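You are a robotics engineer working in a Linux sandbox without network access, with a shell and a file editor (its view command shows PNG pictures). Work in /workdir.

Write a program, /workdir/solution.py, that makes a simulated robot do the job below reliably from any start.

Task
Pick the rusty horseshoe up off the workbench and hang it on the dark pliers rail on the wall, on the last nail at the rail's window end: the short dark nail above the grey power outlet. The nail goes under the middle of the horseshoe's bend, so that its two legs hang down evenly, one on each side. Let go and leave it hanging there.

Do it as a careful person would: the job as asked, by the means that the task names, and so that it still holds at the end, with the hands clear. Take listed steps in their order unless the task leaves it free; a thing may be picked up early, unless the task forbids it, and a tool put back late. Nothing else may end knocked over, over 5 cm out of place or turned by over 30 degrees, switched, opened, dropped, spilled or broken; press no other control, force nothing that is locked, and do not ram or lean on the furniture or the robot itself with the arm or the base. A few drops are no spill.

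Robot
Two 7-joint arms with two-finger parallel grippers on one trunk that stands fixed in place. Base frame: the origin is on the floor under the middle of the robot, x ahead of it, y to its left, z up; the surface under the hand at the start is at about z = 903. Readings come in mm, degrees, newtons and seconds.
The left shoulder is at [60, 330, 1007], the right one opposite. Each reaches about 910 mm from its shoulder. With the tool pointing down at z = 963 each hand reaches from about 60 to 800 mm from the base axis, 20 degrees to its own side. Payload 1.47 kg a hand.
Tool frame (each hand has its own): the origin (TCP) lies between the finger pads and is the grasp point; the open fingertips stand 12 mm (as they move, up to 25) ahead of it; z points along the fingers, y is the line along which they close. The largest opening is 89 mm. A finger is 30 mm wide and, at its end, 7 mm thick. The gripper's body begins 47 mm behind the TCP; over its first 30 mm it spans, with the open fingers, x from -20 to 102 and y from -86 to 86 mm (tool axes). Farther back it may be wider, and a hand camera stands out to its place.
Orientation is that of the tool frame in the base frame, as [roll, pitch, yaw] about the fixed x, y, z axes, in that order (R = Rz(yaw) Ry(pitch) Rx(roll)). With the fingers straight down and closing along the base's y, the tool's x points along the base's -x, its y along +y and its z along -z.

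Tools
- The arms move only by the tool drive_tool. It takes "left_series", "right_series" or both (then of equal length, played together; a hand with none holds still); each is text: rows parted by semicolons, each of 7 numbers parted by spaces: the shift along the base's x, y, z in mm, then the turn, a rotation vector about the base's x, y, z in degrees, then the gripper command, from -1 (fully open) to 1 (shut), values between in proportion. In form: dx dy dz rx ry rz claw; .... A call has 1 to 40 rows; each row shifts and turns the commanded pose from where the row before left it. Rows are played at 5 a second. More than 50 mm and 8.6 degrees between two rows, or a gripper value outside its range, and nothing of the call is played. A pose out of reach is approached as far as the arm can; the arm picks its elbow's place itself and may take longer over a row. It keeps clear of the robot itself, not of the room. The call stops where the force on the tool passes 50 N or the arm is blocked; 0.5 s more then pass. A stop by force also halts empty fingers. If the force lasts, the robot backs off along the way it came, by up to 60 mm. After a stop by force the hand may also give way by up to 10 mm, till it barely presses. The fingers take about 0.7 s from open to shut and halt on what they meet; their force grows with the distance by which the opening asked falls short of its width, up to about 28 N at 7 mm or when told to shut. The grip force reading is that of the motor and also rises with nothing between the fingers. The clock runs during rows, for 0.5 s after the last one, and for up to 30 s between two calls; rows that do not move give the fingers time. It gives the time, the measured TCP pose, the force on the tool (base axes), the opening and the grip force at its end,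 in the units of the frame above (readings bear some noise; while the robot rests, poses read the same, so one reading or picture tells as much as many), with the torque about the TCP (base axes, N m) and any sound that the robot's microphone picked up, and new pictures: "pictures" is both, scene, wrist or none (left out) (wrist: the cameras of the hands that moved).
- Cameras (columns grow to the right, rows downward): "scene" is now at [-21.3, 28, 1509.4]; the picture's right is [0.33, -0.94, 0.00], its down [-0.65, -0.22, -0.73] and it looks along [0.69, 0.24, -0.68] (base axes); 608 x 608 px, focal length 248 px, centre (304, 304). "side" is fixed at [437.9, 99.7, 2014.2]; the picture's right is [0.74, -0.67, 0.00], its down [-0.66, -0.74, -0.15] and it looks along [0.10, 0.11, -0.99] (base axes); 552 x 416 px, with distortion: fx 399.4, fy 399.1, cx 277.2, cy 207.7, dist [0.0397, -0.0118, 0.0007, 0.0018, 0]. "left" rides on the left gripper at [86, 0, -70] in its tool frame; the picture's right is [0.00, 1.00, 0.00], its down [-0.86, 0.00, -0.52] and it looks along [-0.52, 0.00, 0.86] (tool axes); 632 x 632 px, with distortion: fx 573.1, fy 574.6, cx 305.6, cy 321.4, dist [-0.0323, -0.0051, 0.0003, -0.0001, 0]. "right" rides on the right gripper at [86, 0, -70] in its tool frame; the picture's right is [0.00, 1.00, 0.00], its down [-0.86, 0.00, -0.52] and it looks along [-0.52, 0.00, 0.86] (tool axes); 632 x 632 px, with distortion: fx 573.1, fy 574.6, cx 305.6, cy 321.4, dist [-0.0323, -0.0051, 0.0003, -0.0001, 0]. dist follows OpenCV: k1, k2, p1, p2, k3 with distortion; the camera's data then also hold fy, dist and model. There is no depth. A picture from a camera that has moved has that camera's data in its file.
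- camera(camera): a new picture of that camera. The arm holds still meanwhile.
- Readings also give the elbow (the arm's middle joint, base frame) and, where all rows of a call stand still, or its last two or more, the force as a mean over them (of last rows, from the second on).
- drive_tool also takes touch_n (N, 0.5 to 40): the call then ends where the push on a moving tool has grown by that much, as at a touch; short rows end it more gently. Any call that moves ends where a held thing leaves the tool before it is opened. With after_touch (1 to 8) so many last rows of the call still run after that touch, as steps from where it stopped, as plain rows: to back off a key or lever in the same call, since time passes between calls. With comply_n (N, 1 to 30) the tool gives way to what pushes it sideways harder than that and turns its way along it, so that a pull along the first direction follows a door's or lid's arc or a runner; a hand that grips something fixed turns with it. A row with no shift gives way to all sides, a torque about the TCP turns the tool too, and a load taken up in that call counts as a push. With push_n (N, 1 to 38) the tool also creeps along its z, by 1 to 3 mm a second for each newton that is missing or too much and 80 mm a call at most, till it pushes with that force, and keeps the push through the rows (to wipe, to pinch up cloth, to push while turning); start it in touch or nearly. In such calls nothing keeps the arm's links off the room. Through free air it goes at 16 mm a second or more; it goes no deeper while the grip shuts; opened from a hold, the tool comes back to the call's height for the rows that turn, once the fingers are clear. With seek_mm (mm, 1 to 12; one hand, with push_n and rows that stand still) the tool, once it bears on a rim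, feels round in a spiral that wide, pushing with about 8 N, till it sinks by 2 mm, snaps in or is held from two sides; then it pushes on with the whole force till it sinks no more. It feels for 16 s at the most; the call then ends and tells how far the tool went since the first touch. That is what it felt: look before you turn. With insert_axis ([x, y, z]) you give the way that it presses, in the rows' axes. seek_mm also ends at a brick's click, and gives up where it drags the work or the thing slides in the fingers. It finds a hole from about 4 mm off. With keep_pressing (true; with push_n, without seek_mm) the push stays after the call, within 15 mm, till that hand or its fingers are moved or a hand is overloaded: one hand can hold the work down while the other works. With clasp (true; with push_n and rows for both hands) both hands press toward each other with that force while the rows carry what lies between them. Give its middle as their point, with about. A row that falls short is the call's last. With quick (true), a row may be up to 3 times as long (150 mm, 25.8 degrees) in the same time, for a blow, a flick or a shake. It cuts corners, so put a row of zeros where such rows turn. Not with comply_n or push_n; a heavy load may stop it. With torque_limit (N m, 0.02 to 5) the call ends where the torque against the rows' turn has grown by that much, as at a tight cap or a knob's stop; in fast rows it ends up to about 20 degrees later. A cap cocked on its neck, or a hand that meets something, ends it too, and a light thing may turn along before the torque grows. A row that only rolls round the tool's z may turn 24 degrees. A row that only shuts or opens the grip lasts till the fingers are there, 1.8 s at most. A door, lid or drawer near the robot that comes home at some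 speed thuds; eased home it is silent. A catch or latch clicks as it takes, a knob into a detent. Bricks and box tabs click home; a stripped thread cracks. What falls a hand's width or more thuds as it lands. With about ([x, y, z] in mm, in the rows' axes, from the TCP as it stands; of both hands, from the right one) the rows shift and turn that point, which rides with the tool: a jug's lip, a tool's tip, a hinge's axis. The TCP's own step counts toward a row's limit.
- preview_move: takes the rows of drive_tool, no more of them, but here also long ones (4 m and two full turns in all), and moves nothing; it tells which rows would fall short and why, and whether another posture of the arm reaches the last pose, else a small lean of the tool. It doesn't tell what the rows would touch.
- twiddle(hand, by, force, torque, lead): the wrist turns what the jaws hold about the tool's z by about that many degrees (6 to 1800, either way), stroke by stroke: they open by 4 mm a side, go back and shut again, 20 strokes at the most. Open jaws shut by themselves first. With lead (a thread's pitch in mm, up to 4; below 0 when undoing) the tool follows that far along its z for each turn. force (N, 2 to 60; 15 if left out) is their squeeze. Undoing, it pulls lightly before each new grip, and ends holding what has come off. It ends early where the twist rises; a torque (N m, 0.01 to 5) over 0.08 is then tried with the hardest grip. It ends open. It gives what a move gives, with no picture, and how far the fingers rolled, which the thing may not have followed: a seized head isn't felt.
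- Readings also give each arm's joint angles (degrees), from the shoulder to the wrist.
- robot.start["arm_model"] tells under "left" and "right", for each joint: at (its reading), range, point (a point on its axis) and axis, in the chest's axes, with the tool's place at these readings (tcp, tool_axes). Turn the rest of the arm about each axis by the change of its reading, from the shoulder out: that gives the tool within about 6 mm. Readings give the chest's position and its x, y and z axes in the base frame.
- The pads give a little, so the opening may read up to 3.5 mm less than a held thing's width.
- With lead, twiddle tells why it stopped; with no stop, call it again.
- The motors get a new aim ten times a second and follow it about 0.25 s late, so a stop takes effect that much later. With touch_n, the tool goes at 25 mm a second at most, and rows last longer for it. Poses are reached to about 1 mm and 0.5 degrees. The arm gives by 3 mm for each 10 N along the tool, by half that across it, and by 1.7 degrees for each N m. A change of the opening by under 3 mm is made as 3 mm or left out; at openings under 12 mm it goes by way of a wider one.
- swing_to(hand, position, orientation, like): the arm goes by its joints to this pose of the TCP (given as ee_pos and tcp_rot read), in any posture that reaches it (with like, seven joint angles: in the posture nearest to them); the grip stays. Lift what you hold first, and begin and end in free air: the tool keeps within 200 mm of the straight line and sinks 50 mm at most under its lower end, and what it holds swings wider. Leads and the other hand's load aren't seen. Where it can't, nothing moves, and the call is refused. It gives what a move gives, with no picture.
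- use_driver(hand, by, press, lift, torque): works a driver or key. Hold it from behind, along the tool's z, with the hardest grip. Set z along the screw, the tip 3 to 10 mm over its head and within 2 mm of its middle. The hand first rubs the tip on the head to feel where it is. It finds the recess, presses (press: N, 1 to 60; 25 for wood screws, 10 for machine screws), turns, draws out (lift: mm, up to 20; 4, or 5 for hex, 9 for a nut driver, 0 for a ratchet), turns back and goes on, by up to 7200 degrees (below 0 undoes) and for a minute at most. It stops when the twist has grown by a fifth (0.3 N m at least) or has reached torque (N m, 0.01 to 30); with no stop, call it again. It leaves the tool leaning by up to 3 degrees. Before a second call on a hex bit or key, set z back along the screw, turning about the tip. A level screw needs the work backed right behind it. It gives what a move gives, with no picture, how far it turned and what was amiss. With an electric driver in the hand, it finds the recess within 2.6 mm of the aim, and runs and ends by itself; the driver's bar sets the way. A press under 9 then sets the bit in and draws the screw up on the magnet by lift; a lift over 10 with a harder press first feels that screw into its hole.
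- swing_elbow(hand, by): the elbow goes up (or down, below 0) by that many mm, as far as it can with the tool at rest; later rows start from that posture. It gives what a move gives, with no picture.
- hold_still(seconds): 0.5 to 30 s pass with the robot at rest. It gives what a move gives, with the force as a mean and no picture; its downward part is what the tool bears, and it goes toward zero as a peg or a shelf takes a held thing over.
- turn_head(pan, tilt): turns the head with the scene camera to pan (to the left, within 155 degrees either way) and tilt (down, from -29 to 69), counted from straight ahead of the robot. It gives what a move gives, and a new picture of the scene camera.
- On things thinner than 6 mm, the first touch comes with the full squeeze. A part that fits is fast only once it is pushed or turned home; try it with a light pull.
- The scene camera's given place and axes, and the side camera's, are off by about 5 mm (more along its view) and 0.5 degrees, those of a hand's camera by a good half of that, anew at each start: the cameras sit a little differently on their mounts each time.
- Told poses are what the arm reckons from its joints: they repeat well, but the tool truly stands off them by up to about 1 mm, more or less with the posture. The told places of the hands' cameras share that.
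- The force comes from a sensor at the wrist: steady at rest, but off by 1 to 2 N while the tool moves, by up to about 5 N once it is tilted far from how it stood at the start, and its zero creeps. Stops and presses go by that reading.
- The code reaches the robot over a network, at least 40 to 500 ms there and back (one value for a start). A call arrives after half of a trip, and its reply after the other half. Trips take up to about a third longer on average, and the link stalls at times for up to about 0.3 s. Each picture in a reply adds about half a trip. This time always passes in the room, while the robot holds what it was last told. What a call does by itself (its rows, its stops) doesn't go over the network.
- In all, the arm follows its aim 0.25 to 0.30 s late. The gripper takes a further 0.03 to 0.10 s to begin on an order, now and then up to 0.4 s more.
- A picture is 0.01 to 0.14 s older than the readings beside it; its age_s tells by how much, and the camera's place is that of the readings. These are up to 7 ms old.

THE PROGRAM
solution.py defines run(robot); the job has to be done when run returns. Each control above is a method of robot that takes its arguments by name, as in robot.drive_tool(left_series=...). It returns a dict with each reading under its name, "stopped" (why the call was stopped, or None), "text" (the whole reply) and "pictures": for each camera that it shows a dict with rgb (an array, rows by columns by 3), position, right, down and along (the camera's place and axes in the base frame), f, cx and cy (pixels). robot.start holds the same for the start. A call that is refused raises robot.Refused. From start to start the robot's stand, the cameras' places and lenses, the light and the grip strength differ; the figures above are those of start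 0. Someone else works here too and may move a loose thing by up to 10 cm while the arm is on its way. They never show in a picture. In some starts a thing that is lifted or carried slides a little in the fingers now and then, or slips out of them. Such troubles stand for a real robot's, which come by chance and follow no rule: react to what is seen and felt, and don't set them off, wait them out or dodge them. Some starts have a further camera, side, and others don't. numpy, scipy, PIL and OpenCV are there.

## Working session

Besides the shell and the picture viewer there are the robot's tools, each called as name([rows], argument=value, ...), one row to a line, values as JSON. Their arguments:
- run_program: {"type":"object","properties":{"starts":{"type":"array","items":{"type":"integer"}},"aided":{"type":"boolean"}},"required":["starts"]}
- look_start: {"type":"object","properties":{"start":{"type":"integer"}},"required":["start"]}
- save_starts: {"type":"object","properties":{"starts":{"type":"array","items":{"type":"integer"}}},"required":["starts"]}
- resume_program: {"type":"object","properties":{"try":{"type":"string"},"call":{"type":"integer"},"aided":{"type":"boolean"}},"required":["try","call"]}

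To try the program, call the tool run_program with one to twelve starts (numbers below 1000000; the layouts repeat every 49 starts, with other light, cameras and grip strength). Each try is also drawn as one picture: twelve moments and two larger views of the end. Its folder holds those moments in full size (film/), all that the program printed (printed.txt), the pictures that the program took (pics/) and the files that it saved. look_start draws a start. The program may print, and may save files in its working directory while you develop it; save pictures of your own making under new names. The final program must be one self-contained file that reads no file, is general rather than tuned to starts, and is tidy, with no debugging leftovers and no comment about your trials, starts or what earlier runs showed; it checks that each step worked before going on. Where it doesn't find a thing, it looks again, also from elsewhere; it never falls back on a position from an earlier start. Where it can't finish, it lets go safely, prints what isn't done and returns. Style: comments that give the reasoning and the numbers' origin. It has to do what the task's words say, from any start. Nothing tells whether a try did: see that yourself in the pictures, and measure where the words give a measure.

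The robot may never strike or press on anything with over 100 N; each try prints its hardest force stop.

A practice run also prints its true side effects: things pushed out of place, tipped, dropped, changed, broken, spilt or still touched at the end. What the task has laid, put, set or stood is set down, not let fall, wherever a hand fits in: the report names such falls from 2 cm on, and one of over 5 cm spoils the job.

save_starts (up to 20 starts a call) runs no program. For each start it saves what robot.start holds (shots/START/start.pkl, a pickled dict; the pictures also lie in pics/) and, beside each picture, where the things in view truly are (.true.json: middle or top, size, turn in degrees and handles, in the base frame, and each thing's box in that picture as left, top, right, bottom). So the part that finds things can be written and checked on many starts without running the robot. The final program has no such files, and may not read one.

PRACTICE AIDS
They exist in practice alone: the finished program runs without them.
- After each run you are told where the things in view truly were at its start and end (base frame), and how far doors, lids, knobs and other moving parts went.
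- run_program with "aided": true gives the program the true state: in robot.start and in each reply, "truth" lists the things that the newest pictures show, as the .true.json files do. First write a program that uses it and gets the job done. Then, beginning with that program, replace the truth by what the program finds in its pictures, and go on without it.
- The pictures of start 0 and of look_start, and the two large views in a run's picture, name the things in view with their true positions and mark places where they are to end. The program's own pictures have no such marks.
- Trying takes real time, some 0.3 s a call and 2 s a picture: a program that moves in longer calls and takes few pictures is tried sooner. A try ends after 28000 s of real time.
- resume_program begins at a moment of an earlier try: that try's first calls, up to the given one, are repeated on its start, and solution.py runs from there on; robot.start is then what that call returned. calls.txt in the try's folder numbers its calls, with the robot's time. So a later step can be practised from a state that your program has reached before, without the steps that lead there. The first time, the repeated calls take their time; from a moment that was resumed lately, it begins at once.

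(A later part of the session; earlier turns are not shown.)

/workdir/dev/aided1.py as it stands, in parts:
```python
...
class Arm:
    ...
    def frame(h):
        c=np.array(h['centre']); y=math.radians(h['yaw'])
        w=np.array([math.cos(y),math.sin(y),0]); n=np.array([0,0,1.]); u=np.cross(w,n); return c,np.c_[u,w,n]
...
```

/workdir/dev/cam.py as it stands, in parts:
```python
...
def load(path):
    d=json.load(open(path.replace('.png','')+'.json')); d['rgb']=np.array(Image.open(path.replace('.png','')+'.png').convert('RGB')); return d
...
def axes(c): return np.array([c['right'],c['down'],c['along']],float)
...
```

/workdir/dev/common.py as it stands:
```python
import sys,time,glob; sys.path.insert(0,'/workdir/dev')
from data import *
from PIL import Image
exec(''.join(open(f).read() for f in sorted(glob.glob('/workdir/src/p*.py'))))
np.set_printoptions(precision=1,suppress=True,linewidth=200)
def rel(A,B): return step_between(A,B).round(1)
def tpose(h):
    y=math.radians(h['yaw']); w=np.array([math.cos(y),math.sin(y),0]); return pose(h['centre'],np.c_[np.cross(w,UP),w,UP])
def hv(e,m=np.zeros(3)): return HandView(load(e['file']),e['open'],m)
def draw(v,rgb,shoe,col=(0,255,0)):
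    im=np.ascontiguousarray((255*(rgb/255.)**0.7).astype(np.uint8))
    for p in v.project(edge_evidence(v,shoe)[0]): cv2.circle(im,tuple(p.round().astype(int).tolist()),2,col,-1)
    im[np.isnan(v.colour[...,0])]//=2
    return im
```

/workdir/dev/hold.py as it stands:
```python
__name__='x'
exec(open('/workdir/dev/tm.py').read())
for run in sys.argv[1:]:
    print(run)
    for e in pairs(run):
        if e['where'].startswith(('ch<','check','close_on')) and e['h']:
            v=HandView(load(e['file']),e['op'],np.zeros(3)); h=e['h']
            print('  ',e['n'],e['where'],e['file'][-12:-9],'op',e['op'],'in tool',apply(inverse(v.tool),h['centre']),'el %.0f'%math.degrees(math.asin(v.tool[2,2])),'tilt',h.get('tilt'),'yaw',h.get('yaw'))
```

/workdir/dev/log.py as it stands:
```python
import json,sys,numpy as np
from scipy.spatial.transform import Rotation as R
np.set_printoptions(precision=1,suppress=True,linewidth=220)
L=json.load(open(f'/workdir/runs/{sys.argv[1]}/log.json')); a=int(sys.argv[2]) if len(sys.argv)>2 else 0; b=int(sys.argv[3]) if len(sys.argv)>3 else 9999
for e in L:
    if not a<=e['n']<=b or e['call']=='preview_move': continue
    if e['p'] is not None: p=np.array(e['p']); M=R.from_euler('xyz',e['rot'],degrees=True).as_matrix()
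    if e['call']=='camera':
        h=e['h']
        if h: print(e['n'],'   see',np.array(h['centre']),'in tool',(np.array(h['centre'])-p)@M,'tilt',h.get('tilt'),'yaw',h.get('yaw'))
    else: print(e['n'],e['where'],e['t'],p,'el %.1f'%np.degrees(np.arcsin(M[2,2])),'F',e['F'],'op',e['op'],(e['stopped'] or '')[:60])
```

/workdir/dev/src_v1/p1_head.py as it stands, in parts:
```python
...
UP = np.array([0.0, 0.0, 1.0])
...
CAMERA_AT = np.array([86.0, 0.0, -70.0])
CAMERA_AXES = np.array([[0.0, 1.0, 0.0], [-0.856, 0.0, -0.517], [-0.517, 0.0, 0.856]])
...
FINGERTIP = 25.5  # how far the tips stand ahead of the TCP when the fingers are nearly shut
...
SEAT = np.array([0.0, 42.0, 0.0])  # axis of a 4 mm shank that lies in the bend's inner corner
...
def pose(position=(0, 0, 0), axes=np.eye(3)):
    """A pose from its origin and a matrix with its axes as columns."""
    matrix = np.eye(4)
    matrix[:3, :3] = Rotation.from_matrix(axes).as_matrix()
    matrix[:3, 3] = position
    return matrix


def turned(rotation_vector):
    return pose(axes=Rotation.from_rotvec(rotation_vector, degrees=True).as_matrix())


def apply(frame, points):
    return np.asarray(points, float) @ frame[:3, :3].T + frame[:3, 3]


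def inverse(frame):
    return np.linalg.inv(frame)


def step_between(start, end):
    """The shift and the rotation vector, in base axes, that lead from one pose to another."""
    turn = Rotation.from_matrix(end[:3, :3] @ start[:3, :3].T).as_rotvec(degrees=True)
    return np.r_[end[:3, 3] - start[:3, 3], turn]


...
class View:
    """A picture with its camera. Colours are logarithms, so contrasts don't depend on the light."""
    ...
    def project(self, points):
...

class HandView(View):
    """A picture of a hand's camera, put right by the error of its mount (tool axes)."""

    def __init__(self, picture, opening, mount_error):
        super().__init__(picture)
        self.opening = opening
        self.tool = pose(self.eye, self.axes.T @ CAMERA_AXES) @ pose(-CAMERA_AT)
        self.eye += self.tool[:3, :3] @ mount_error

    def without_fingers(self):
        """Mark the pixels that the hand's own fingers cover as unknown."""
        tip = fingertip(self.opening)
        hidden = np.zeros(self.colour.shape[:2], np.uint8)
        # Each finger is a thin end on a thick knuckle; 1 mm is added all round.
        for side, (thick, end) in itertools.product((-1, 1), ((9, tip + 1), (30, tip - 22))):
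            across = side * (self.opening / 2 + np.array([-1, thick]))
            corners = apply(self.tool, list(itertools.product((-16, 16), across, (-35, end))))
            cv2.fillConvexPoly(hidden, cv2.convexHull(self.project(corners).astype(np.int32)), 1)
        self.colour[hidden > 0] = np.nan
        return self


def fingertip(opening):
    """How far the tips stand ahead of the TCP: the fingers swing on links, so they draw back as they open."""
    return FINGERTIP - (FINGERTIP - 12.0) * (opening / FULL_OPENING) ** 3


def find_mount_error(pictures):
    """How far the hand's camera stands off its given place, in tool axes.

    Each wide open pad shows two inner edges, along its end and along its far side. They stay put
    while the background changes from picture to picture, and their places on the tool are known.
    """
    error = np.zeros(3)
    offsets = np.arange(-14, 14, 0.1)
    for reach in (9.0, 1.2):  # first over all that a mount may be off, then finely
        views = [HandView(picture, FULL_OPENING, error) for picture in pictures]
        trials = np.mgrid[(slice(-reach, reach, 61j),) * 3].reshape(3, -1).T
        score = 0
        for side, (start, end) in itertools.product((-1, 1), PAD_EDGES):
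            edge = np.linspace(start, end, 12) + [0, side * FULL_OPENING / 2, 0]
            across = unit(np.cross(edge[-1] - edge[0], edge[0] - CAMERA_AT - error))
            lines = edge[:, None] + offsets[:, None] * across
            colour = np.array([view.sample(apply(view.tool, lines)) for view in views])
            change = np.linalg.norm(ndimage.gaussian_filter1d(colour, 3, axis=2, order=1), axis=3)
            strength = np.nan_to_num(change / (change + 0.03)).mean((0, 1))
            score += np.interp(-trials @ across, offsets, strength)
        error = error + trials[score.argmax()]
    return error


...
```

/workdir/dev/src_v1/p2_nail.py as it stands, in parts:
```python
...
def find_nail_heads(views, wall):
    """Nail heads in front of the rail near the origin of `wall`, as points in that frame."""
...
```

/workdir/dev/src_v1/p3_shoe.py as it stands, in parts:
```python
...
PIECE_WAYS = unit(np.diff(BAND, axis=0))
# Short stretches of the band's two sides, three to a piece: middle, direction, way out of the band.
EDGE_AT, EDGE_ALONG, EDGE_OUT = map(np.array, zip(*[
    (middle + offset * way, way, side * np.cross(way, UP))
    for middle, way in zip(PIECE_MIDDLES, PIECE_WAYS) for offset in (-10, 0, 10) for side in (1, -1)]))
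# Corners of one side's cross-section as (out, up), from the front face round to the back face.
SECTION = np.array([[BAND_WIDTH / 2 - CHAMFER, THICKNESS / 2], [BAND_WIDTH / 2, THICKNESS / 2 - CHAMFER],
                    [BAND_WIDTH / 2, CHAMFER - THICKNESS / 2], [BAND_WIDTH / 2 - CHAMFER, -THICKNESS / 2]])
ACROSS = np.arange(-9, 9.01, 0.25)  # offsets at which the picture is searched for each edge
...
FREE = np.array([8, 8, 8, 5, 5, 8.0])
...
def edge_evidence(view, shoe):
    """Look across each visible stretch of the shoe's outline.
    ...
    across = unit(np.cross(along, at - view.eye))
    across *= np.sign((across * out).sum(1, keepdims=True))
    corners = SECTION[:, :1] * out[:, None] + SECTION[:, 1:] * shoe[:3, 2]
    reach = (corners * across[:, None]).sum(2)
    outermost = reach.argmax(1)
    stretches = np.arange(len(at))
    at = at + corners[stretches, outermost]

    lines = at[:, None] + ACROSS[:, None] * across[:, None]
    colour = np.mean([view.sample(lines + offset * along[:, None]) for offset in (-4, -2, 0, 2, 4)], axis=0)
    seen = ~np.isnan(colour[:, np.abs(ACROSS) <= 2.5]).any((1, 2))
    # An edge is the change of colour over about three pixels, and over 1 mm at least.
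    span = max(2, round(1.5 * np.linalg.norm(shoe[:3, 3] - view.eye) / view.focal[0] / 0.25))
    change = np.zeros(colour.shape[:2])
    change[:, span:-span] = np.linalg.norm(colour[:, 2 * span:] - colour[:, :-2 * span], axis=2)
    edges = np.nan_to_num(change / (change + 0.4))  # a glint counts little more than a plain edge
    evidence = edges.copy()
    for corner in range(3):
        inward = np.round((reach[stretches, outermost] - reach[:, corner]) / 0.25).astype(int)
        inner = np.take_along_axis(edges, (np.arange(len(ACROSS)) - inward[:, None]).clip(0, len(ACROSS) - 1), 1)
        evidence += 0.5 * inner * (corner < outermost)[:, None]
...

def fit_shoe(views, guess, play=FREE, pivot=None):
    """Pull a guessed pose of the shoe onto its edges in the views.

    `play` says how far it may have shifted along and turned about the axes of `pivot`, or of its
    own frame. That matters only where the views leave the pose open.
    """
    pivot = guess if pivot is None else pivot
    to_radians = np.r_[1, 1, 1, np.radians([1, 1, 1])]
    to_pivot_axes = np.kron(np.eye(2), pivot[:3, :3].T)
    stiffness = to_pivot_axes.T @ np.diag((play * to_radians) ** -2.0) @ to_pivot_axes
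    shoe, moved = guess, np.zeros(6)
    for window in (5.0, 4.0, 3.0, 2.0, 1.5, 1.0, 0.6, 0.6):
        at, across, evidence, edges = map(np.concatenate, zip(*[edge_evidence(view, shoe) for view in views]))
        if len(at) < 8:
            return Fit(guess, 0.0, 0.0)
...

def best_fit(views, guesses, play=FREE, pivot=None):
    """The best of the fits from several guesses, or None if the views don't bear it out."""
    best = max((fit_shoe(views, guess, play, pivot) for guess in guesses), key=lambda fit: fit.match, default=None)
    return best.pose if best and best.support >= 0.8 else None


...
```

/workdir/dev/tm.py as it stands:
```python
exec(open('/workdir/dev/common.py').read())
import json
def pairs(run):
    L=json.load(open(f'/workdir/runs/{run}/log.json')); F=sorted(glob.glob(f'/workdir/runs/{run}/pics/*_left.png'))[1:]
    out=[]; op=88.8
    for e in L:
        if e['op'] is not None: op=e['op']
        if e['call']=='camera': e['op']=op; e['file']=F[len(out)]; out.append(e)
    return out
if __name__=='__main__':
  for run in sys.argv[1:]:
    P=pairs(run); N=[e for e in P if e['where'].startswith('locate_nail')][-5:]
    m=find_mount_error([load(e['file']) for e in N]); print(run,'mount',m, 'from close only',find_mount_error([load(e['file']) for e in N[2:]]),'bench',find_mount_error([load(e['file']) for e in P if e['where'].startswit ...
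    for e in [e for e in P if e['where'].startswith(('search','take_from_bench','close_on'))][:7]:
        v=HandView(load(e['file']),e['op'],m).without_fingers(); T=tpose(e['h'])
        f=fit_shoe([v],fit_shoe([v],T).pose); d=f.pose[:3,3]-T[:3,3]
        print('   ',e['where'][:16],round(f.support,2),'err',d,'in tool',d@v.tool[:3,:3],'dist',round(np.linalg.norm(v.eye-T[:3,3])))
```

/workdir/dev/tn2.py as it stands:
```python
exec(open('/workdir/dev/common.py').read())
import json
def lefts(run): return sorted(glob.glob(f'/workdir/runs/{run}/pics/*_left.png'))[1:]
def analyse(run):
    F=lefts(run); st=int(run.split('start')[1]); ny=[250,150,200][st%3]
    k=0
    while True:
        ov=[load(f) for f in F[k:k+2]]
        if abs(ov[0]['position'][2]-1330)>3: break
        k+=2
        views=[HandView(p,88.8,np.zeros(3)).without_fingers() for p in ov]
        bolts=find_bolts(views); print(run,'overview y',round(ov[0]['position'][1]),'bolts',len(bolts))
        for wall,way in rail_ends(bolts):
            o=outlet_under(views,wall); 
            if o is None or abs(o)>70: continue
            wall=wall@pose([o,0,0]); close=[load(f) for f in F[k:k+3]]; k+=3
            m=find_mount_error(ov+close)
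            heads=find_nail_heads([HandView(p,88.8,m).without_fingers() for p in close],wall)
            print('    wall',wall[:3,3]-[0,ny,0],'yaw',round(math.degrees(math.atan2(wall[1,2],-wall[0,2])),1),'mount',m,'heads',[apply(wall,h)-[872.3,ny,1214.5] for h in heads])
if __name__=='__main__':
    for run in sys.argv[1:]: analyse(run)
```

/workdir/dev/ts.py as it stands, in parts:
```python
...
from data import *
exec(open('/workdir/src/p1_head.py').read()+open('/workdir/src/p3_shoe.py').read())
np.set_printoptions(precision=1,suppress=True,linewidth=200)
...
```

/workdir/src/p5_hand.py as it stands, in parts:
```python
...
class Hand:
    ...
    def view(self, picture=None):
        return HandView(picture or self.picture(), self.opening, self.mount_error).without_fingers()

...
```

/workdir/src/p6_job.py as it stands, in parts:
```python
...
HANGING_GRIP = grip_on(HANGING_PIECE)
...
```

View /workdir/dev/m.png

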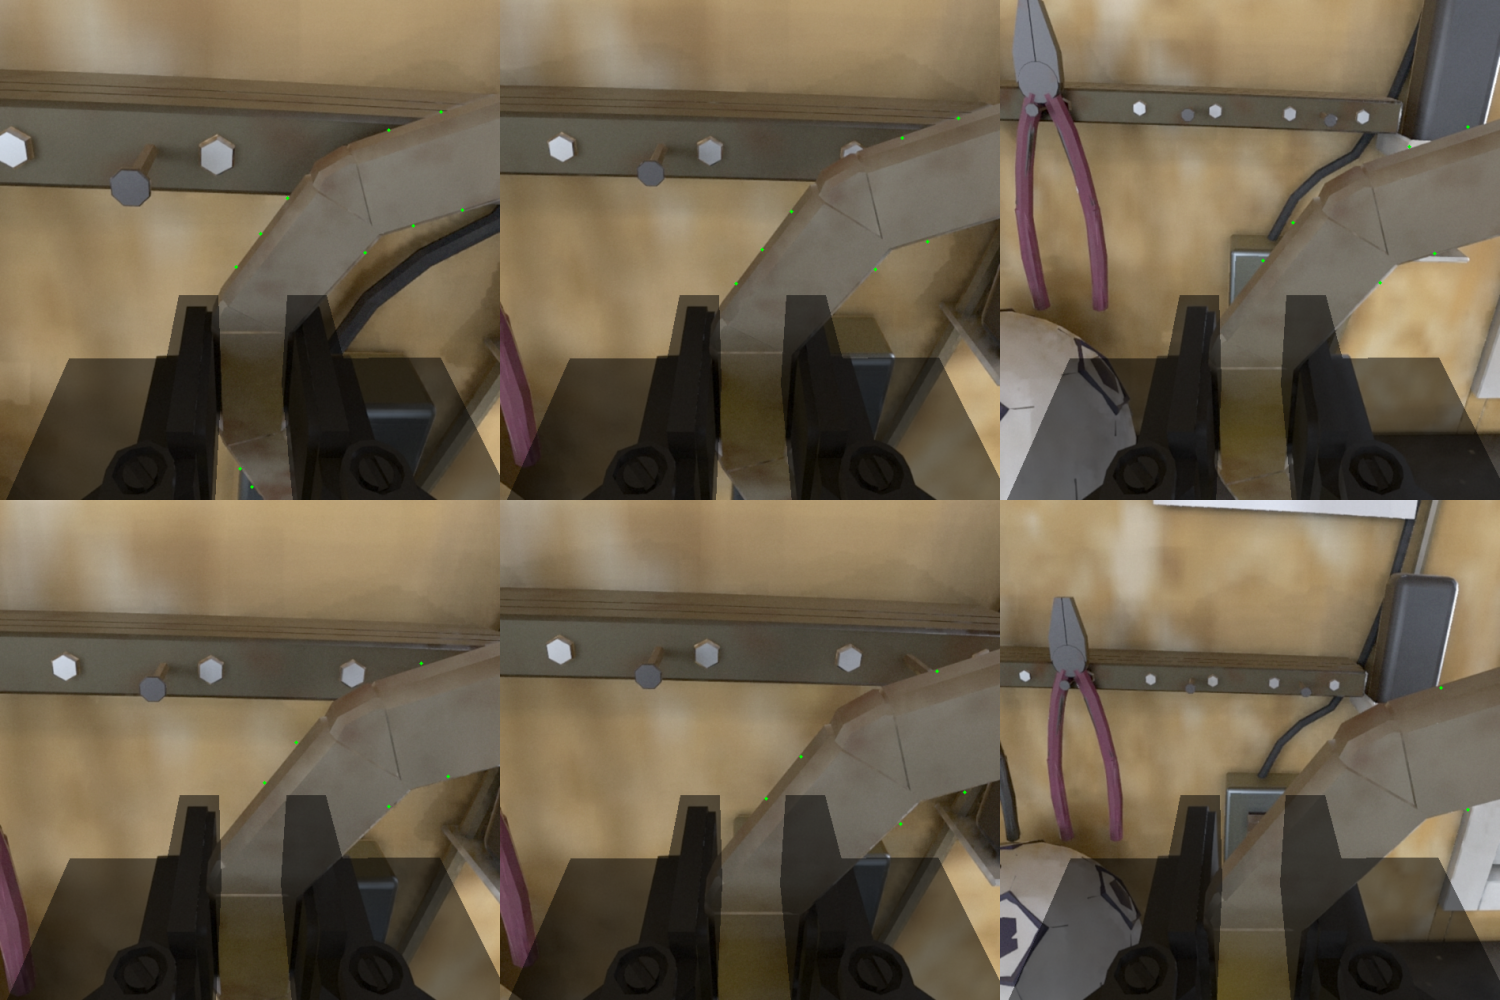

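```bash
cd /workdir; cp -r src dev/src_v2; python3 - <<'E'
import re
def sub(path, old, new, n=1):
    s=open(path).read(); assert s.count(old)>=1,(path,old); open(path,'w').write(s.replace(old,new) if n==0 else s.replace(old,new,n))
p='src/p1_head.py'
s=open(p).read()
a=s.index('class HandView'); b=s.index('def fingertip')
s=s[:a]+'''class HandView(View):
    """A picture of a hand's camera, put right by the error of its mount (tool axes)."""

    def __init__(self, picture, opening, mount_error):
        super().__init__(picture)
        self.tool = pose(self.eye, self.axes.T @ CAMERA_AXES) @ pose(-CAMERA_AT)
        self.eye += self.tool[:3, :3] @ mount_error
        tip = fingertip(opening)
        self.fingers = np.zeros(self.colour.shape[:2], np.uint8)
        # Each finger is a thin end on a thick knuckle; 1 mm is added all round.
        for side, (thick, end) in itertools.product((-1, 1), ((9, tip + 1), (30, tip - 22))):
            across = side * (opening / 2 + np.array([-1, thick]))
            corners = apply(self.tool, list(itertools.product((-16, 16), across, (-35, end))))
            cv2.fillConvexPoly(self.fingers, cv2.convexHull(self.project(corners).astype(np.int32)), 1)

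    def sample(self, points):
        """As for any view, but what lies behind the hand's own fingers is unknown."""
        colour = super().sample(points)
        covered = cv2.remap(self.fingers, self.project(points).astype(np.float32), None, cv2.INTER_NEAREST)
        colour[(covered > 0) & (apply(inverse(self.tool), points)[..., 0] < 16)] = np.nan
        return colour


'''+s[b:]
s=s.replace("colour = np.array([view.sample(apply(view.tool, lines)) for view in views])","colour = np.array([View.sample(view, apply(view.tool, lines)) for view in views])")
open(p,'w').write(s)
sub('src/p5_hand.py','self.mount_error).without_fingers()','self.mount_error)')
p='src/p3_shoe.py'
sub(p,'three to a piece','five to a piece'); sub(p,'for offset in (-10, 0, 10)','for offset in (-10, -5, 0, 5, 10)')
sub(p,'''    lines = at[:, None] + ACROSS[:, None] * across[:, None]
    colour = np.mean([view.sample(lines + offset * along[:, None]) for offset in (-4, -2, 0, 2, 4)], axis=0)
''','''    pixel = np.linalg.norm(at - view.eye, axis=1).min() / view.focal[0]  # in mm at the shoe
    lines = at[:, None] + ACROSS[:, None] * across[:, None]
    # Averaging over some 20 pixels along the edge, but over 8 mm at most, takes out the grain.
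    colour = np.mean([view.sample(lines + offset * along[:, None])
                      for offset in np.linspace(-1, 1, 5) * min(10 * pixel, 4)], axis=0)
''')
sub(p,'''    span = max(2, round(1.5 * np.linalg.norm(shoe[:3, 3] - view.eye) / view.focal[0] / 0.25))''','''    span = max(2, round(1.5 * pixel / 0.25))''')
sub(p,'''def fit_shoe(views, guess, play=FREE, pivot=None):''','''def fit_shoe(views, guess, play=FREE, about=np.eye(4)):''')
sub(p,'''about the axes of `pivot`, or of its
    own frame. That''','''about the axes of `about`, a pose in
    its own frame. That''')
sub(p,'pivot = guess if pivot is None else pivot','pivot = guess @ about')
sub(p,'def best_fit(views, guesses, play=FREE, pivot=None):','def best_fit(views, guesses, play=FREE, about=np.eye(4)):')
sub(p,'fit_shoe(views, guess, play, pivot)','fit_shoe(views, guess, play, about)')
E
sed -i 's/\.without_fingers()//g; s/im\[np.isnan(v.colour\[...,0\])\]\/\/=2/im[v.fingers>0]\/\/=2/' dev/*.py
cat > dev/tc.py <<'E'
__name__='x'
exec(open('/workdir/dev/tm.py').read())
PLAY=np.array(eval(sys.argv[1]))
PINCH=HANGING_GRIP@pose([0,0,FINGERTIP-4])
def fits(view,x0):
    out=[]
    for d in range(-4,50,4):
        g=view.tool@pose([x0-8.3,0,-d])@inverse(HANGING_GRIP)
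        f=fit_shoe([view],g,PLAY,PINCH); H=inverse(view.tool)@f.pose
        out.append((f.match,f.support,H))
    return sorted(out,key=lambda o:-o[0])
E=[]
for run in sys.argv[2:]:
    P=pairs(run); N=[e for e in P if e['where'].startswith('locate_nail')][-5:]
    m=find_mount_error([load(e['file']) for e in N]); print(run,m)
    for e in P:
        if e['where'].startswith(('ch<','check')) and e['h']:
            v=HandView(load(e['file']),e['op'],m); T=apply(inverse(v.tool),e['h']['centre'])
            F=fits(v,7.5); b=F[0]; r=next((f for f in F if np.linalg.norm(apply(f[2],SEAT)-apply(b[2],SEAT))>3),(0,0,np.eye(4)))
            rv=lambda H:Rotation.from_matrix((H@HANGING_GRIP)[:3,:3]).as_rotvec(degrees=True)
            E.append(b[2][:3,3]-T)
            print(f"  {e['n']:3d} T",T,'err',b[2][:3,3]-T,'rot',rv(b[2])[:2],f'm {b[0]:.2f} s {b[1]:.2f} | rival m {r[0]:.2f} s {r[1]:.2f}',apply(r[2],SEAT)-apply(b[2],SEAT))
print('mean',np.mean(E,0),'sd',np.std(E,0))
E
python3 dev/tc.py "[1,0.3,6,2,1.5,0.3]" 018_start5 019_start0 019_start2 019_start4 019_start7 019_start8 021_start7
```

```text
018_start5 [ 1.9 -0.5 -6.1]
   46 T [ 7.8 55.4 20.6] err [ 1.2 -0.3 -0.4] rot [-0.2 -0.1] m 1.01 s 1.00 | rival m 0.83 s 1.00 [ 0.8 -1.  -2.8]
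   48 T [ 8.1 55.6 20.4] err [ 0.9 -0.3 -0.6] rot [-0.7 -0.2] m 0.73 s 1.00 | rival m 0.49 s 0.77 [  0.6  -0.2 -40.2]
   50 T [ 8.  56.  20.5] err [ 0.8 -0.7 -0.6] rot [-0.9 -0.7] m 0.72 s 1.00 | rival m 0.57 s 0.85 [  0.3  -0.  -45.4]
019_start0 [ 1.1 -1.9  0.2]
   77 T [ 7.7 55.1 21.7] err [ 1.6  0.1 -0.9] rot [-0.  0.] m 0.93 s 1.00 | rival m 0.58 s 0.91 [  0.1   0.2 -42.9]
   79 T [ 6.6 55.2 17.3] err [ 1.9  0.3 -2.4] rot [-1.2  1.1] m 0.88 s 1.00 | rival m 0.51 s 0.82 [  0.7  -0.3 -38.8]
   81 T [ 6.2 54.6 17.3] err [ 2.3  0.7 -2.1] rot [-1.1  1.5] m 0.78 s 1.00 | rival m 0.66 s 0.91 [  0.   -0.1 -35.7]
019_start2 [-0.5  0.   0.9]
   33 T [10.  55.5 21.8] err [-0.2 -0.9 -2.8] rot [ 0.2 -1.5] m 0.99 s 1.00 | rival m 0.50 s 0.86 [-0.   0.2 -5.2]
   35 T [ 9.6 56.5 21.5] err [ 0.  -1.  -1.2] rot [-0.9 -0.5] m 0.74 s 0.96 | rival m 0.69 s 0.91 [ -0.4  -0.2 -45.4]
   37 T [ 9.7 56.3 21.1] err [ -0.9  -1.  -44. ] rot [-0.9  0.6] m 0.77 s 1.00 | rival m 0.75 s 1.00 [ 0.8  0.1 44.6]
019_start4 [ 1.  -0.8 -0.9]
   33 T [ 5.4 55.2 25.2] err [ 3.2 -0.3 -1.4] rot [ 0.9 -1.3] m 1.03 s 1.00 | rival m 0.39 s 0.75 [  0.5   0.2 -45.1]
   85 T [ 8.2 54.1 22.3] err [ 1.   1.1 -1.3] rot [-1.3 -1.2] m 0.96 s 1.00 | rival m 0.54 s 0.83 [  0.3  -0.  -41.2]
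   87 T [ 7.9 55.4 22.8] err [ 1.7 -0.1 -2.5] rot [-1.3 -0.9] m 0.77 s 1.00 | rival m 0.60 s 1.00 [ -0.6   0.  -43.8]
   89 T [ 8.1 55.1 22.7] err [ 1.3  0.2 -1.5] rot [-0.7 -0.8] m 0.72 s 0.96 | rival m 0.68 s 1.00 [ -0.4  -0.  -45.2]
019_start7 [-0.6 -2.8  1.8]
   33 T [ 7.4 54.9 21.6] err [ 1.3  0.4 -1. ] rot [-0.4 -0.2] m 1.06 s 1.00 | rival m 0.33 s 0.67 [  0.1  -0.  -48. ]
   35 T [ 8.  55.6 21.9] err [ 1.  -0.3 -2.6] rot [-1.2 -0.3] m 0.79 s 1.00 | rival m 0.58 s 1.00 [-0.2 -0.2 -5.3]
   37 T [ 8.3 55.  21.5] err [ 0.3  0.3 -0.7] rot [-0.4 -0.2] m 0.73 s 1.00 | rival m 0.52 s 0.82 [ -0.3  -0.1 -41.3]
019_start8 [-1.4  0.4  4.6]
   33 T [ 7.1 56.6 25.7] err [ 1.8 -1.8 -1.9] rot [ 1.6 -0.6] m 0.97 s 1.00 | rival m 0.83 s 1.00 [ 0.9 -0.3 -3. ]
   85 T [ 5.6 56.3 25.5] err [ 3.5 -1.7 -1.8] rot [ 1.7 -2. ] m 0.96 s 1.00 | rival m 0.76 s 0.96 [-0.6 -0.2 -5. ]
  115 T [ 6.  57.  21.2] err [ 2.9 -1.8 -0.8] rot [-0.1 -0.1] m 0.99 s 1.00 | rival m 0.58 s 0.89 [  0.    0.1 -46.1]
  117 T [ 5.2 56.5 18.6] err [ 3.5 -1.2 -2.5] rot [-1.1  1.1] m 0.86 s 1.00 | rival m 0.52 s 0.73 [  0.9   0.  -36. ]
  119 T [ 5.  56.5 18.5] err [ 3.  -1.2 -1.4] rot [-1.1  0.5] m 0.75 s 1.00 | rival m 0.68 s 0.91 [  0.8   0.1 -39.5]
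021_start7 [-0.6 -2.8  1.8]
   33 T [ 7.8 54.8 21.5] err [ 1.1  0.5 -1.1] rot [-0.4 -0.7] m 1.06 s 1.00 | rival m 0.43 s 0.70 [  0.   -0.  -46.3]
   35 T [ 7.1 54.9 16.8] err [ 1.8  0.5 -2.9] rot [-1.1  1.2] m 0.90 s 1.00 | rival m 0.73 s 0.90 [ -0.1  -0.1 -37.8]
   37 T [ 7.4 55.4 16.7] err [ 0.8 -0.1 -1.8] rot [-1.1  0.5] m 0.76 s 1.00 | rival m 0.65 s 0.95 [ 0.5 -0.5 -2.9]
   53 T [ 8.7 54.9  8.3] err [ 0.4  0.4 -1.2] rot [-1.1 -0.7] m 0.96 s 1.00 | rival m 0.50 s 0.89 [ -0.3  -0.  -34.6]
   55 T [ 8.1 54.7  8.9] err [ 0.6  0.4 -2. ] rot [-0.5 -1.5] m 0.87 s 1.00 | rival m 0.61 s 1.00 [  0.2   0.1 -32.3]
   57 T [ 7.9 55.5  4.9] err [ 0.5 -0.5 -1.6] rot [-0.4  0.1] m 0.83 s 1.00 | rival m 0.40 s 0.62 [  0.3   0.3 -34.1]
   59 T [ 7.2 55.2  4.6] err [ 1.   0.  -0.9] rot [-0.7  0.5] m 0.89 s 1.00 | rival m 0.51 s 0.88 [  0.6   0.1 -31.3]
   61 T [ 7.3 55.4 -1.7] err [ 1.2 -0.4 -2. ] rot [-0.3  1.4] m 0.99 s 1.00 | rival m 0.46 s 0.70 [  0.3   0.3 -18.6]
   63 T [ 7.4 54.8 -2.2] err [ 1.4  0.3 -2. ] rot [-0.6  1.1] m 1.09 s 1.00 | rival m 0.25 s 0.60 [ 1.  -0.1 42.8]
   79 T [ 8.5 54.8 -7.7] err [ 0.4  0.4 -0.7] rot [-0.5 -0.6] m 0.88 s 1.00 | rival m 0.28 s 0.62 [ 1.2  0.3 41.4]
   81 T [ 8.3 55.6 -7.9] err [ 0.9 -0.4 -1. ] rot [-0.6 -0.3] m 0.94 s 1.00 | rival m 0.38 s 0.73 [  0.3   0.1 -10. ]
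   83 T [  7.5  55.4 -10.3] err [ 1.1 -0.3 -1.3] rot [-0.2  0.4] m 0.92 s 1.00 | rival m 0.24 s 0.57 [ 1.9  0.3 36.4]
   85 T [  6.6  55.4 -10.2] err [ 1.7 -0.3 -1.7] rot [-1.   0.7] m 0.90 s 1.00 | rival m 0.38 s 0.80 [  0.6   0.2 -12.7]
mean [ 1.3 -0.3 -2.8] sd [1.  0.7 7.2]
```

```bash
cd /workdir; cat > dev/tc3.py <<'E'
__name__='x'
exec(open('/workdir/dev/tm.py').read())
PINCH=HANGING_GRIP@pose([0,0,FINGERTIP-4])
ims=[]
for a in sys.argv[1:]:
    run,ns=a.split(':'); P=pairs(run); N=[e for e in P if e['where'].startswith('locate_nail')][-5:]
    m=find_mount_error([load(e['file']) for e in N])
    for e in P:
        if str(e['n']) in ns.split(','):
            v=HandView(load(e['file']),e['op'],m); T=apply(inverse(v.tool),e['h']['centre'])
            H=pose([T[0]+0.9,55.2,T[2]],inverse(HANGING_GRIP)[:3,:3])
            S=fit_shoe([v],v.tool@H,np.array([1,.3,.05,.05,.05,.3]),PINCH).pose
            rgb=load(e['file'])['rgb']; im=cv2.resize((255*(rgb/255.)**0.7).astype(np.uint8)[60:630,230:632],None,fx=1.8,fy=1.8,interpolation=cv2.INTER_CUBIC)
            for at,out in zip(EDGE_AT,EDGE_OUT):
                for k,(o,u) in enumerate(SECTION):
                    q=(v.project(apply(S,at+o*out+u*UP))-[230,60]+.5)*1.8-.5
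                    cv2.circle(im,tuple(q.round().astype(int).tolist()),1,[(0,255,0),(255,0,0),(0,128,255),(255,255,0)][k],-1)
            ims.append(im)
Image.fromarray(np.hstack(ims)).save('/workdir/dev/m.png')
E
python3 dev/tc3.py 019_start8:115 021_start7:33
```

```text
(no output)
```

View /workdir/dev/m.png

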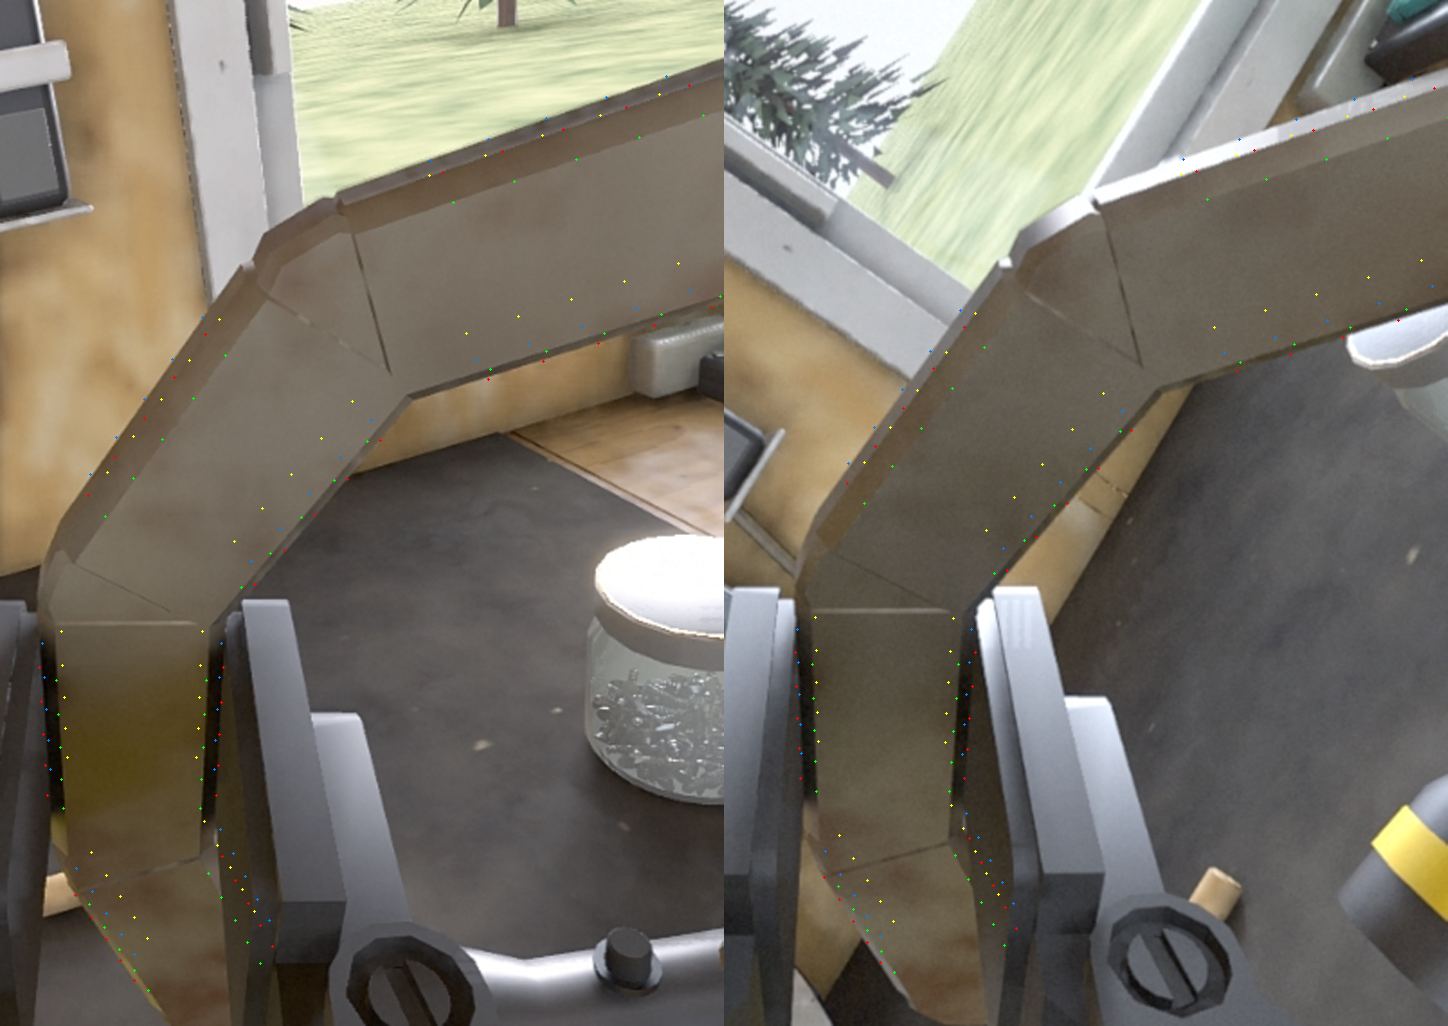

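```bash
cd /workdir; cat > dev/tc4.py <<'E'
__name__='x'
exec(open('/workdir/dev/tm.py').read())
PINCH=HANGING_GRIP@pose([0,0,FINGERTIP-4])
D=[]
for run in '018_start5 019_start0 019_start2 019_start4 019_start7 019_start8 021_start7'.split():
    P=pairs(run); N=[e for e in P if e['where'].startswith('locate_nail')][-5:]
    m=find_mount_error([load(e['file']) for e in N])
    for e in P:
        if e['where'].startswith(('ch<','check','close_on')) and e['h']:
            v=HandView(load(e['file']),e['op'],m); T=apply(inverse(v.tool),e['h']['centre'])
            H=pose([T[0]+0.9,55.2,T[2]],inverse(HANGING_GRIP)[:3,:3])
            S=fit_shoe([v],v.tool@H,np.array([1,.3,.05,.3,.5,.3]),PINCH).pose
            D.append((v,S,T,e['where'][:5]))
# residual of the outline per piece and side, with the depth held at the truth
R={}
for v,S,T,w in D:
    at,across,ev,ed=edge_evidence(v,S); loc=apply(inverse(S),at)
    for p,a in zip(loc,ev):
        k=np.linalg.norm(EDGE_AT[:,:2]+10*EDGE_OUT[:,:2]-p[:2],axis=1).argmin()
        i=np.abs(ACROSS)<=1.5; pull=a[i]**6
        R.setdefault((k//10,'in' if EDGE_OUT[k]@EDGE_AT[k]<0 else 'out',w=='close'),[]).append(pull@ACROSS[i]/pull.sum())
for k in sorted(R): print(k,len(R[k]),'%.2f +- %.2f'%(np.median(R[k]),np.std(R[k])))
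E
python3 dev/tc4.py
```

```text
(np.int64(0), 'out', False) 110 0.04 +- 0.47
(np.int64(0), 'out', True) 61 0.03 +- 0.07
(np.int64(2), 'in', False) 170 0.18 +- 0.27
(np.int64(2), 'in', True) 70 0.21 +- 0.13
(np.int64(2), 'out', False) 170 0.07 +- 0.21
(np.int64(2), 'out', True) 70 0.15 +- 0.10
(np.int64(3), 'in', False) 121 0.17 +- 0.33
(np.int64(3), 'in', True) 60 0.15 +- 0.08
(np.int64(3), 'out', False) 142 0.10 +- 0.24
(np.int64(3), 'out', True) 70 0.20 +- 0.10
```

```bash
cd /workdir; sed -i 's/for d in range(-4,50,4)/for d in range(-4,33,4)/' dev/tc.py; for c in "20.0, 8.0, 1.6" "20.2, 8.0, 1.7" "20.3, 8.0, 2.0"; do sed -i "s/^BAND_WIDTH, THICKNESS, CHAMFER = .*/BAND_WIDTH, THICKNESS, CHAMFER = $c/" src/p1_head.py; echo $c; python3 dev/tc.py "[1.5,0.3,6,2,1.5,0.3]" 018_start5 019_start0 019_start2 019_start4 019_start7 019_start8 021_start7 > /tmp/o.txt; tail -1 /tmp/o.txt; grep -o ' m [0-9.]* s' /tmp/o.txt | awk 'NR%2==1{s+=$2;n++}END{print s/n}'; done
```

```text
20.0, 8.0, 1.6
mean [ 1.  -0.3 -0.3] sd [1.  0.7 0.9]
0.859706
20.2, 8.0, 1.7
mean [ 0.9 -0.3  0. ] sd [1.  0.7 0.9]
0.859706
20.3, 8.0, 2.0
mean [ 1.  -0.3 -0.4] sd [1.  0.7 0.8]
0.879412
```

```bash
cd /workdir; sed -i "s/^BAND_WIDTH, THICKNESS, CHAMFER = .*/BAND_WIDTH, THICKNESS, CHAMFER = 20.0, 8.0, 1.6/" src/p1_head.py; python3 dev/tm.py 019_start3 018_start5; python3 dev/tn2.py 019_start3 018_start5 019_start0 019_start2 019_start4 019_start7 019_start8; python3 dev/hold.py 019_start3 | head -8
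```

```text
019_start3 mount [-1.3 -1.9  5.7] from close only [-1.2 -1.9  5.7] bench [-1.2 -1.8  5.8]
    search_bench 1.0 err [2.5 2.6 3.2] in tool [ 3.2 -3.1 -1.9] dist 365
    search_bench 1.0 err [1.9 1.6 3.8] in tool [ 2.9 -2.2 -2.7] dist 371
    search_bench 0.96 err [1.6 0.9 2.2] in tool [ 2.1 -1.4 -1.3] dist 365
    search_bench 0.99 err [3.  0.9 3.2] in tool [ 3.7 -2.  -1.5] dist 361
    take_from_bench 1.0 err [ 1.8 -0.2  1.5] in tool [ 0.2 -1.8 -1.4] dist 219
    take_from_bench 1.0 err [ 1.6 -0.7  0.9] in tool [ 0.8 -1.6 -0.9] dist 158
    close_on<take_fr 1.0 err [ 1.4 -1.6 -0.3] in tool [ 1.7 -1.3  0.3] dist 129
018_start5 mount [ 1.9 -0.5 -6.1] from close only [ 2.  -0.5 -6.1] bench [ 1.9 -0.6 -6.1]
    search_bench 0.99 err [1.4 1.4 4.1] in tool [ 2.8 -1.9 -3.1] dist 375
    search_bench 1.0 err [ 0.9 -0.9  2.9] in tool [ 2.6  0.3 -1.9] dist 382
    search_bench 0.98 err [ 1. -3. -5.] in tool [-0.5  2.1  5.6] dist 377
    search_bench 0.99 err [ 1.4 -1.2  2.6] in tool [ 2.9  0.4 -1.3] dist 372
    take_from_bench 1.0 err [ 1.  -1.1  0.3] in tool [ 1.1 -1.  -0.3] dist 229
    take_from_bench 1.0 err [ 1.1 -1.   0.1] in tool [ 1.  -1.1 -0.1] dist 168
    close_on<take_fr 1.0 err [ 1.  -2.1 -0.6] in tool [ 2.1 -0.9  0.6] dist 138
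019_start3 overview y 281 bolts 6
    wall [ 882.1   14.9 1211.1] yaw 0.4 mount [-1.3 -1.9  5.7] heads [array([ 0.2, -1.7, -2.9])]
018_start5 overview y 254 bolts 6
    wall [ 899.9   12.9 1211.5] yaw 0.2 mount [ 1.9 -0.6 -6.1] heads [array([ 1.1,  0. , -0.7]), array([ 18.6, -67.4,  -8.8])]
018_start5 overview y 104 bolts 4
    wall [ 900.3    1.8 1211.2] yaw -0.4 mount [ 1.9 -0.5 -6.1] heads [array([ 1.5,  1. , -1. ]), array([ 20. , -67.1,  -9.4])]
019_start0 overview y 276 bolts 5
    wall [ 893.8   14.2 1214.3] yaw -0.4 mount [ 1.1 -1.9  0.2] heads [array([-0.2, -0.5,  0.6])]
019_start2 overview y 251 bolts 6
    wall [ 894.2   16.6 1215.1] yaw 0.3 mount [-0.5  0.   0.9] heads [array([ 1.1,  0.5, -1.3])]
019_start4 overview y 222 bolts 7
    wall [ 893.9   13.6 1213.4] yaw 0.1 mount [ 1.  -0.8 -0.9] heads [array([-0.4,  0.2,  0.4])]
019_start7 overview y 218 bolts 6
    wall [ 892.3   14.8 1212.7] yaw -0.1 mount [-0.6 -2.8  1.8] heads [array([-0. ,  0.1, -0.5])]
019_start8 overview y 206 bolts 5
    wall [ 885.8   13.5 1217.4] yaw 0.3 mount [-1.4  0.4  4.6] heads [array([0.2, 0.4, 0.1])]
019_start3
   31 close_on<take_from_bench 038 op 20.1 in tool [ 7.9 56.4 21.2] el -89 tilt 0 yaw -90.0
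   33 ch<check 041 op 20.1 in tool [ 5.9 54.8 22. ] el 7 tilt 98 yaw -111.0
   35 ch<check 043 op 20.1 in tool [ 5.4 53.7 19.3] el 7 tilt 98 yaw -178.0
   37 ch<check 046 op 20.1 in tool [ 5.9 54.8 19.7] el 3 tilt 94 yaw 179.0
   52 close_on<take_from_nail 065 op 20.1 in tool [ 5.6 53.9 17.8] el -1 tilt 90 yaw 30.0
   53 ch<check 066 op 20.1 in tool [ 5.6 53.9 17.8] el -1 tilt 90 yaw 31.0
   55 ch<check 069 op 20.1 in tool [ 6.  54.4 17.9] el 3 tilt 93 yaw 172.0
```

```bash
cd /workdir; cat > dev/tl.py <<'E'
__name__='x'
exec(open('/workdir/dev/tm.py').read())
for run in sys.argv[1:]:
    st=int(run.split('start')[1]); ny=[250,150,200][st%3]
    P=pairs(run); N=[e for e in P if e['where'].startswith('locate_nail')][-5:]
    m=find_mount_error([load(e['file']) for e in N])
    wall=pose([894,ny,1214.5],np.array([[0,-1,0],[0,0,1],[-1,0,0.]]).T); nail=wall@pose([0,0,21.7])
    V=[HandView(load(e['file']),88.8,m) for e in N[2:]]
    print(run,'nail',[h-[0,0,21.7] for h in find_nail_heads(V,wall) if abs(h[0])<20])
    L=[e for e in P if e['where'].startswith('look_at_nail')]
    for a,b in list(zip(L[::2],L[1::2]))[:2]:
        V=[HandView(load(e['file']),88.8,m) for e in (a,b)]
        seated=nail@pose(-SEAT-[0,0,8]); s=best_fit(V,[seated@turned(k*UP) for k in range(-72,73,12)])
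        print('   truth',a['h']['centre'],'fit',s[:3,3],'seat',apply(inverse(nail)@s,SEAT),'rot',step_between(seated,s)[3:],'head here',[h-[0,0,21.7] for h in find_nail_heads(V,wall) if abs(h[0])<20])
E
python3 dev/tl.py 019_start3 018_start5 019_start0 019_start2 019_start4 019_start7 019_start8; python3 dev/log.py 019_start3 1 14
```

```text
019_start3 nail [array([ 1.7, -3. , -0.2])]
   truth [880.0, 250.0, 1171.0] fit [ 879.1  247.7 1174.6] seat [ 2.3  2.1 -7. ] rot [ 0.1  0.4 -4. ] head here [array([1.9, 2. , 0.6])]
   truth [880.0, 250.0, 1171.0] fit [ 879.5  247.9 1174.5] seat [ 2.3  2.  -8. ] rot [ 0.2  1.1 -3.7] head here [array([2. , 2.3, 1.3])]
018_start5 nail [array([-1. , -1. , -1.4])]
   truth [880.0, 199.0, 1171.0] fit [ 880.5  199.9 1171.7] seat [-0.6 -0.8 -8.8] rot [-0.9  0.8 -2. ] head here [array([-1.2, -1.2, -2.2])]
019_start0 nail [array([0.5, 0.7, 0.3])]
   truth [877.0, 250.0, 1171.0] fit [ 876.4  249.5 1172.7] seat [ 0.1  0.2 -4.4] rot [-0.5  0.4 -3.1] head here [array([-0.2,  0. , -0.2])]
019_start2 nail [array([-0.7, -1.5, -1.4])]
   truth [880.0, 199.0, 1171.0] fit [ 880.4  200.1 1171.9] seat [-0.3 -0.6 -8.6] rot [-0.2  0.7 -2.4] head here [array([-1. , -0.8, -1.4])]
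019_start4 nail [array([-0.3,  0.3,  0.3])]
   truth [878.0, 150.0, 1171.0] fit [ 877.1  149.8 1172.9] seat [-0.4  0.4 -5.1] rot [-0.8  0.5 -1.4] head here [array([-0.4,  0.4, -0.2])]
019_start7 nail [array([ 0. , -0.3,  0.3])]
   truth [878.0, 150.0, 1171.0] fit [ 877.1  149.4 1172.2] seat [ 0.5 -0.3 -5. ] rot [-0.1  0.3 -1.9] head here [array([ 0.4, -0.3,  0.3])]
019_start8 nail [array([-0.5,  0. , -0.2])]
   truth [879.0, 200.0, 1171.0] fit [ 879.   200.7 1174. ] seat [-0.7  1.5 -7. ] rot [ 0.1  0.4 -2.3] head here [array([-1.7,  1.5, -0.7])]
1  2.5 [ 272.4  281.8 1309. ] el -89.6 F [-0.1, -0.1, 0.1] op 88.7 
2 swing<locate_nail 7.3 [ 533.4  319.1 1314.2] el -7.1 F [0.9, -0.4, 0.3] op 88.7 
3 locate_nail 8.6 [ 533.6  319.  1314.3] el -7.1 F [0.8, -0.6, 0.3] op 88.7 
4    see [365. 198. 907.] in tool [159.6 427.2 -31. ] tilt 0 yaw -90.0
5 locate_nail 10.6 [ 533.   319.1 1204.7] el -7.2 F [0.8, -0.6, 0.8] op 88.7 
6    see [365. 198. 907.] in tool [166.5 319.5 -41.6] tilt 0 yaw -90.0
7 swing<locate_nail 12.8 [ 630.3  288.7 1196.6] el -0.2 F [1.3, -0.7, 0.3] op 88.7 
8 locate_nail 14.8 [ 780.5  288.2 1196.6] el -0.2 F [1.0, -0.8, 0.3] op 88.7 
9    see [365. 198. 907.] in tool [-205.3  226.4 -413.8] tilt 0 yaw -90.0
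10 locate_nail 16.6 [ 789.6  251.3 1231.9] el -0.2 F [1.1, -1.1, 0.2] op 88.7 
11    see [365. 198. 907.] in tool [-254.   212.7 -423. ] tilt 0 yaw -90.0
12 locate_nail 18.4 [ 794.4  211.6 1197. ] el -0.2 F [1.0, -0.6, 0.3] op 88.7 
13    see [365. 198. 907.] in tool [-243.7  160.8 -428.3] tilt 0 yaw -90.0
14 locate_nail 20.8 [ 630.3  288.6 1196.1] el -0.2 F [1.5, -0.9, 0.0] op 88.7 
```

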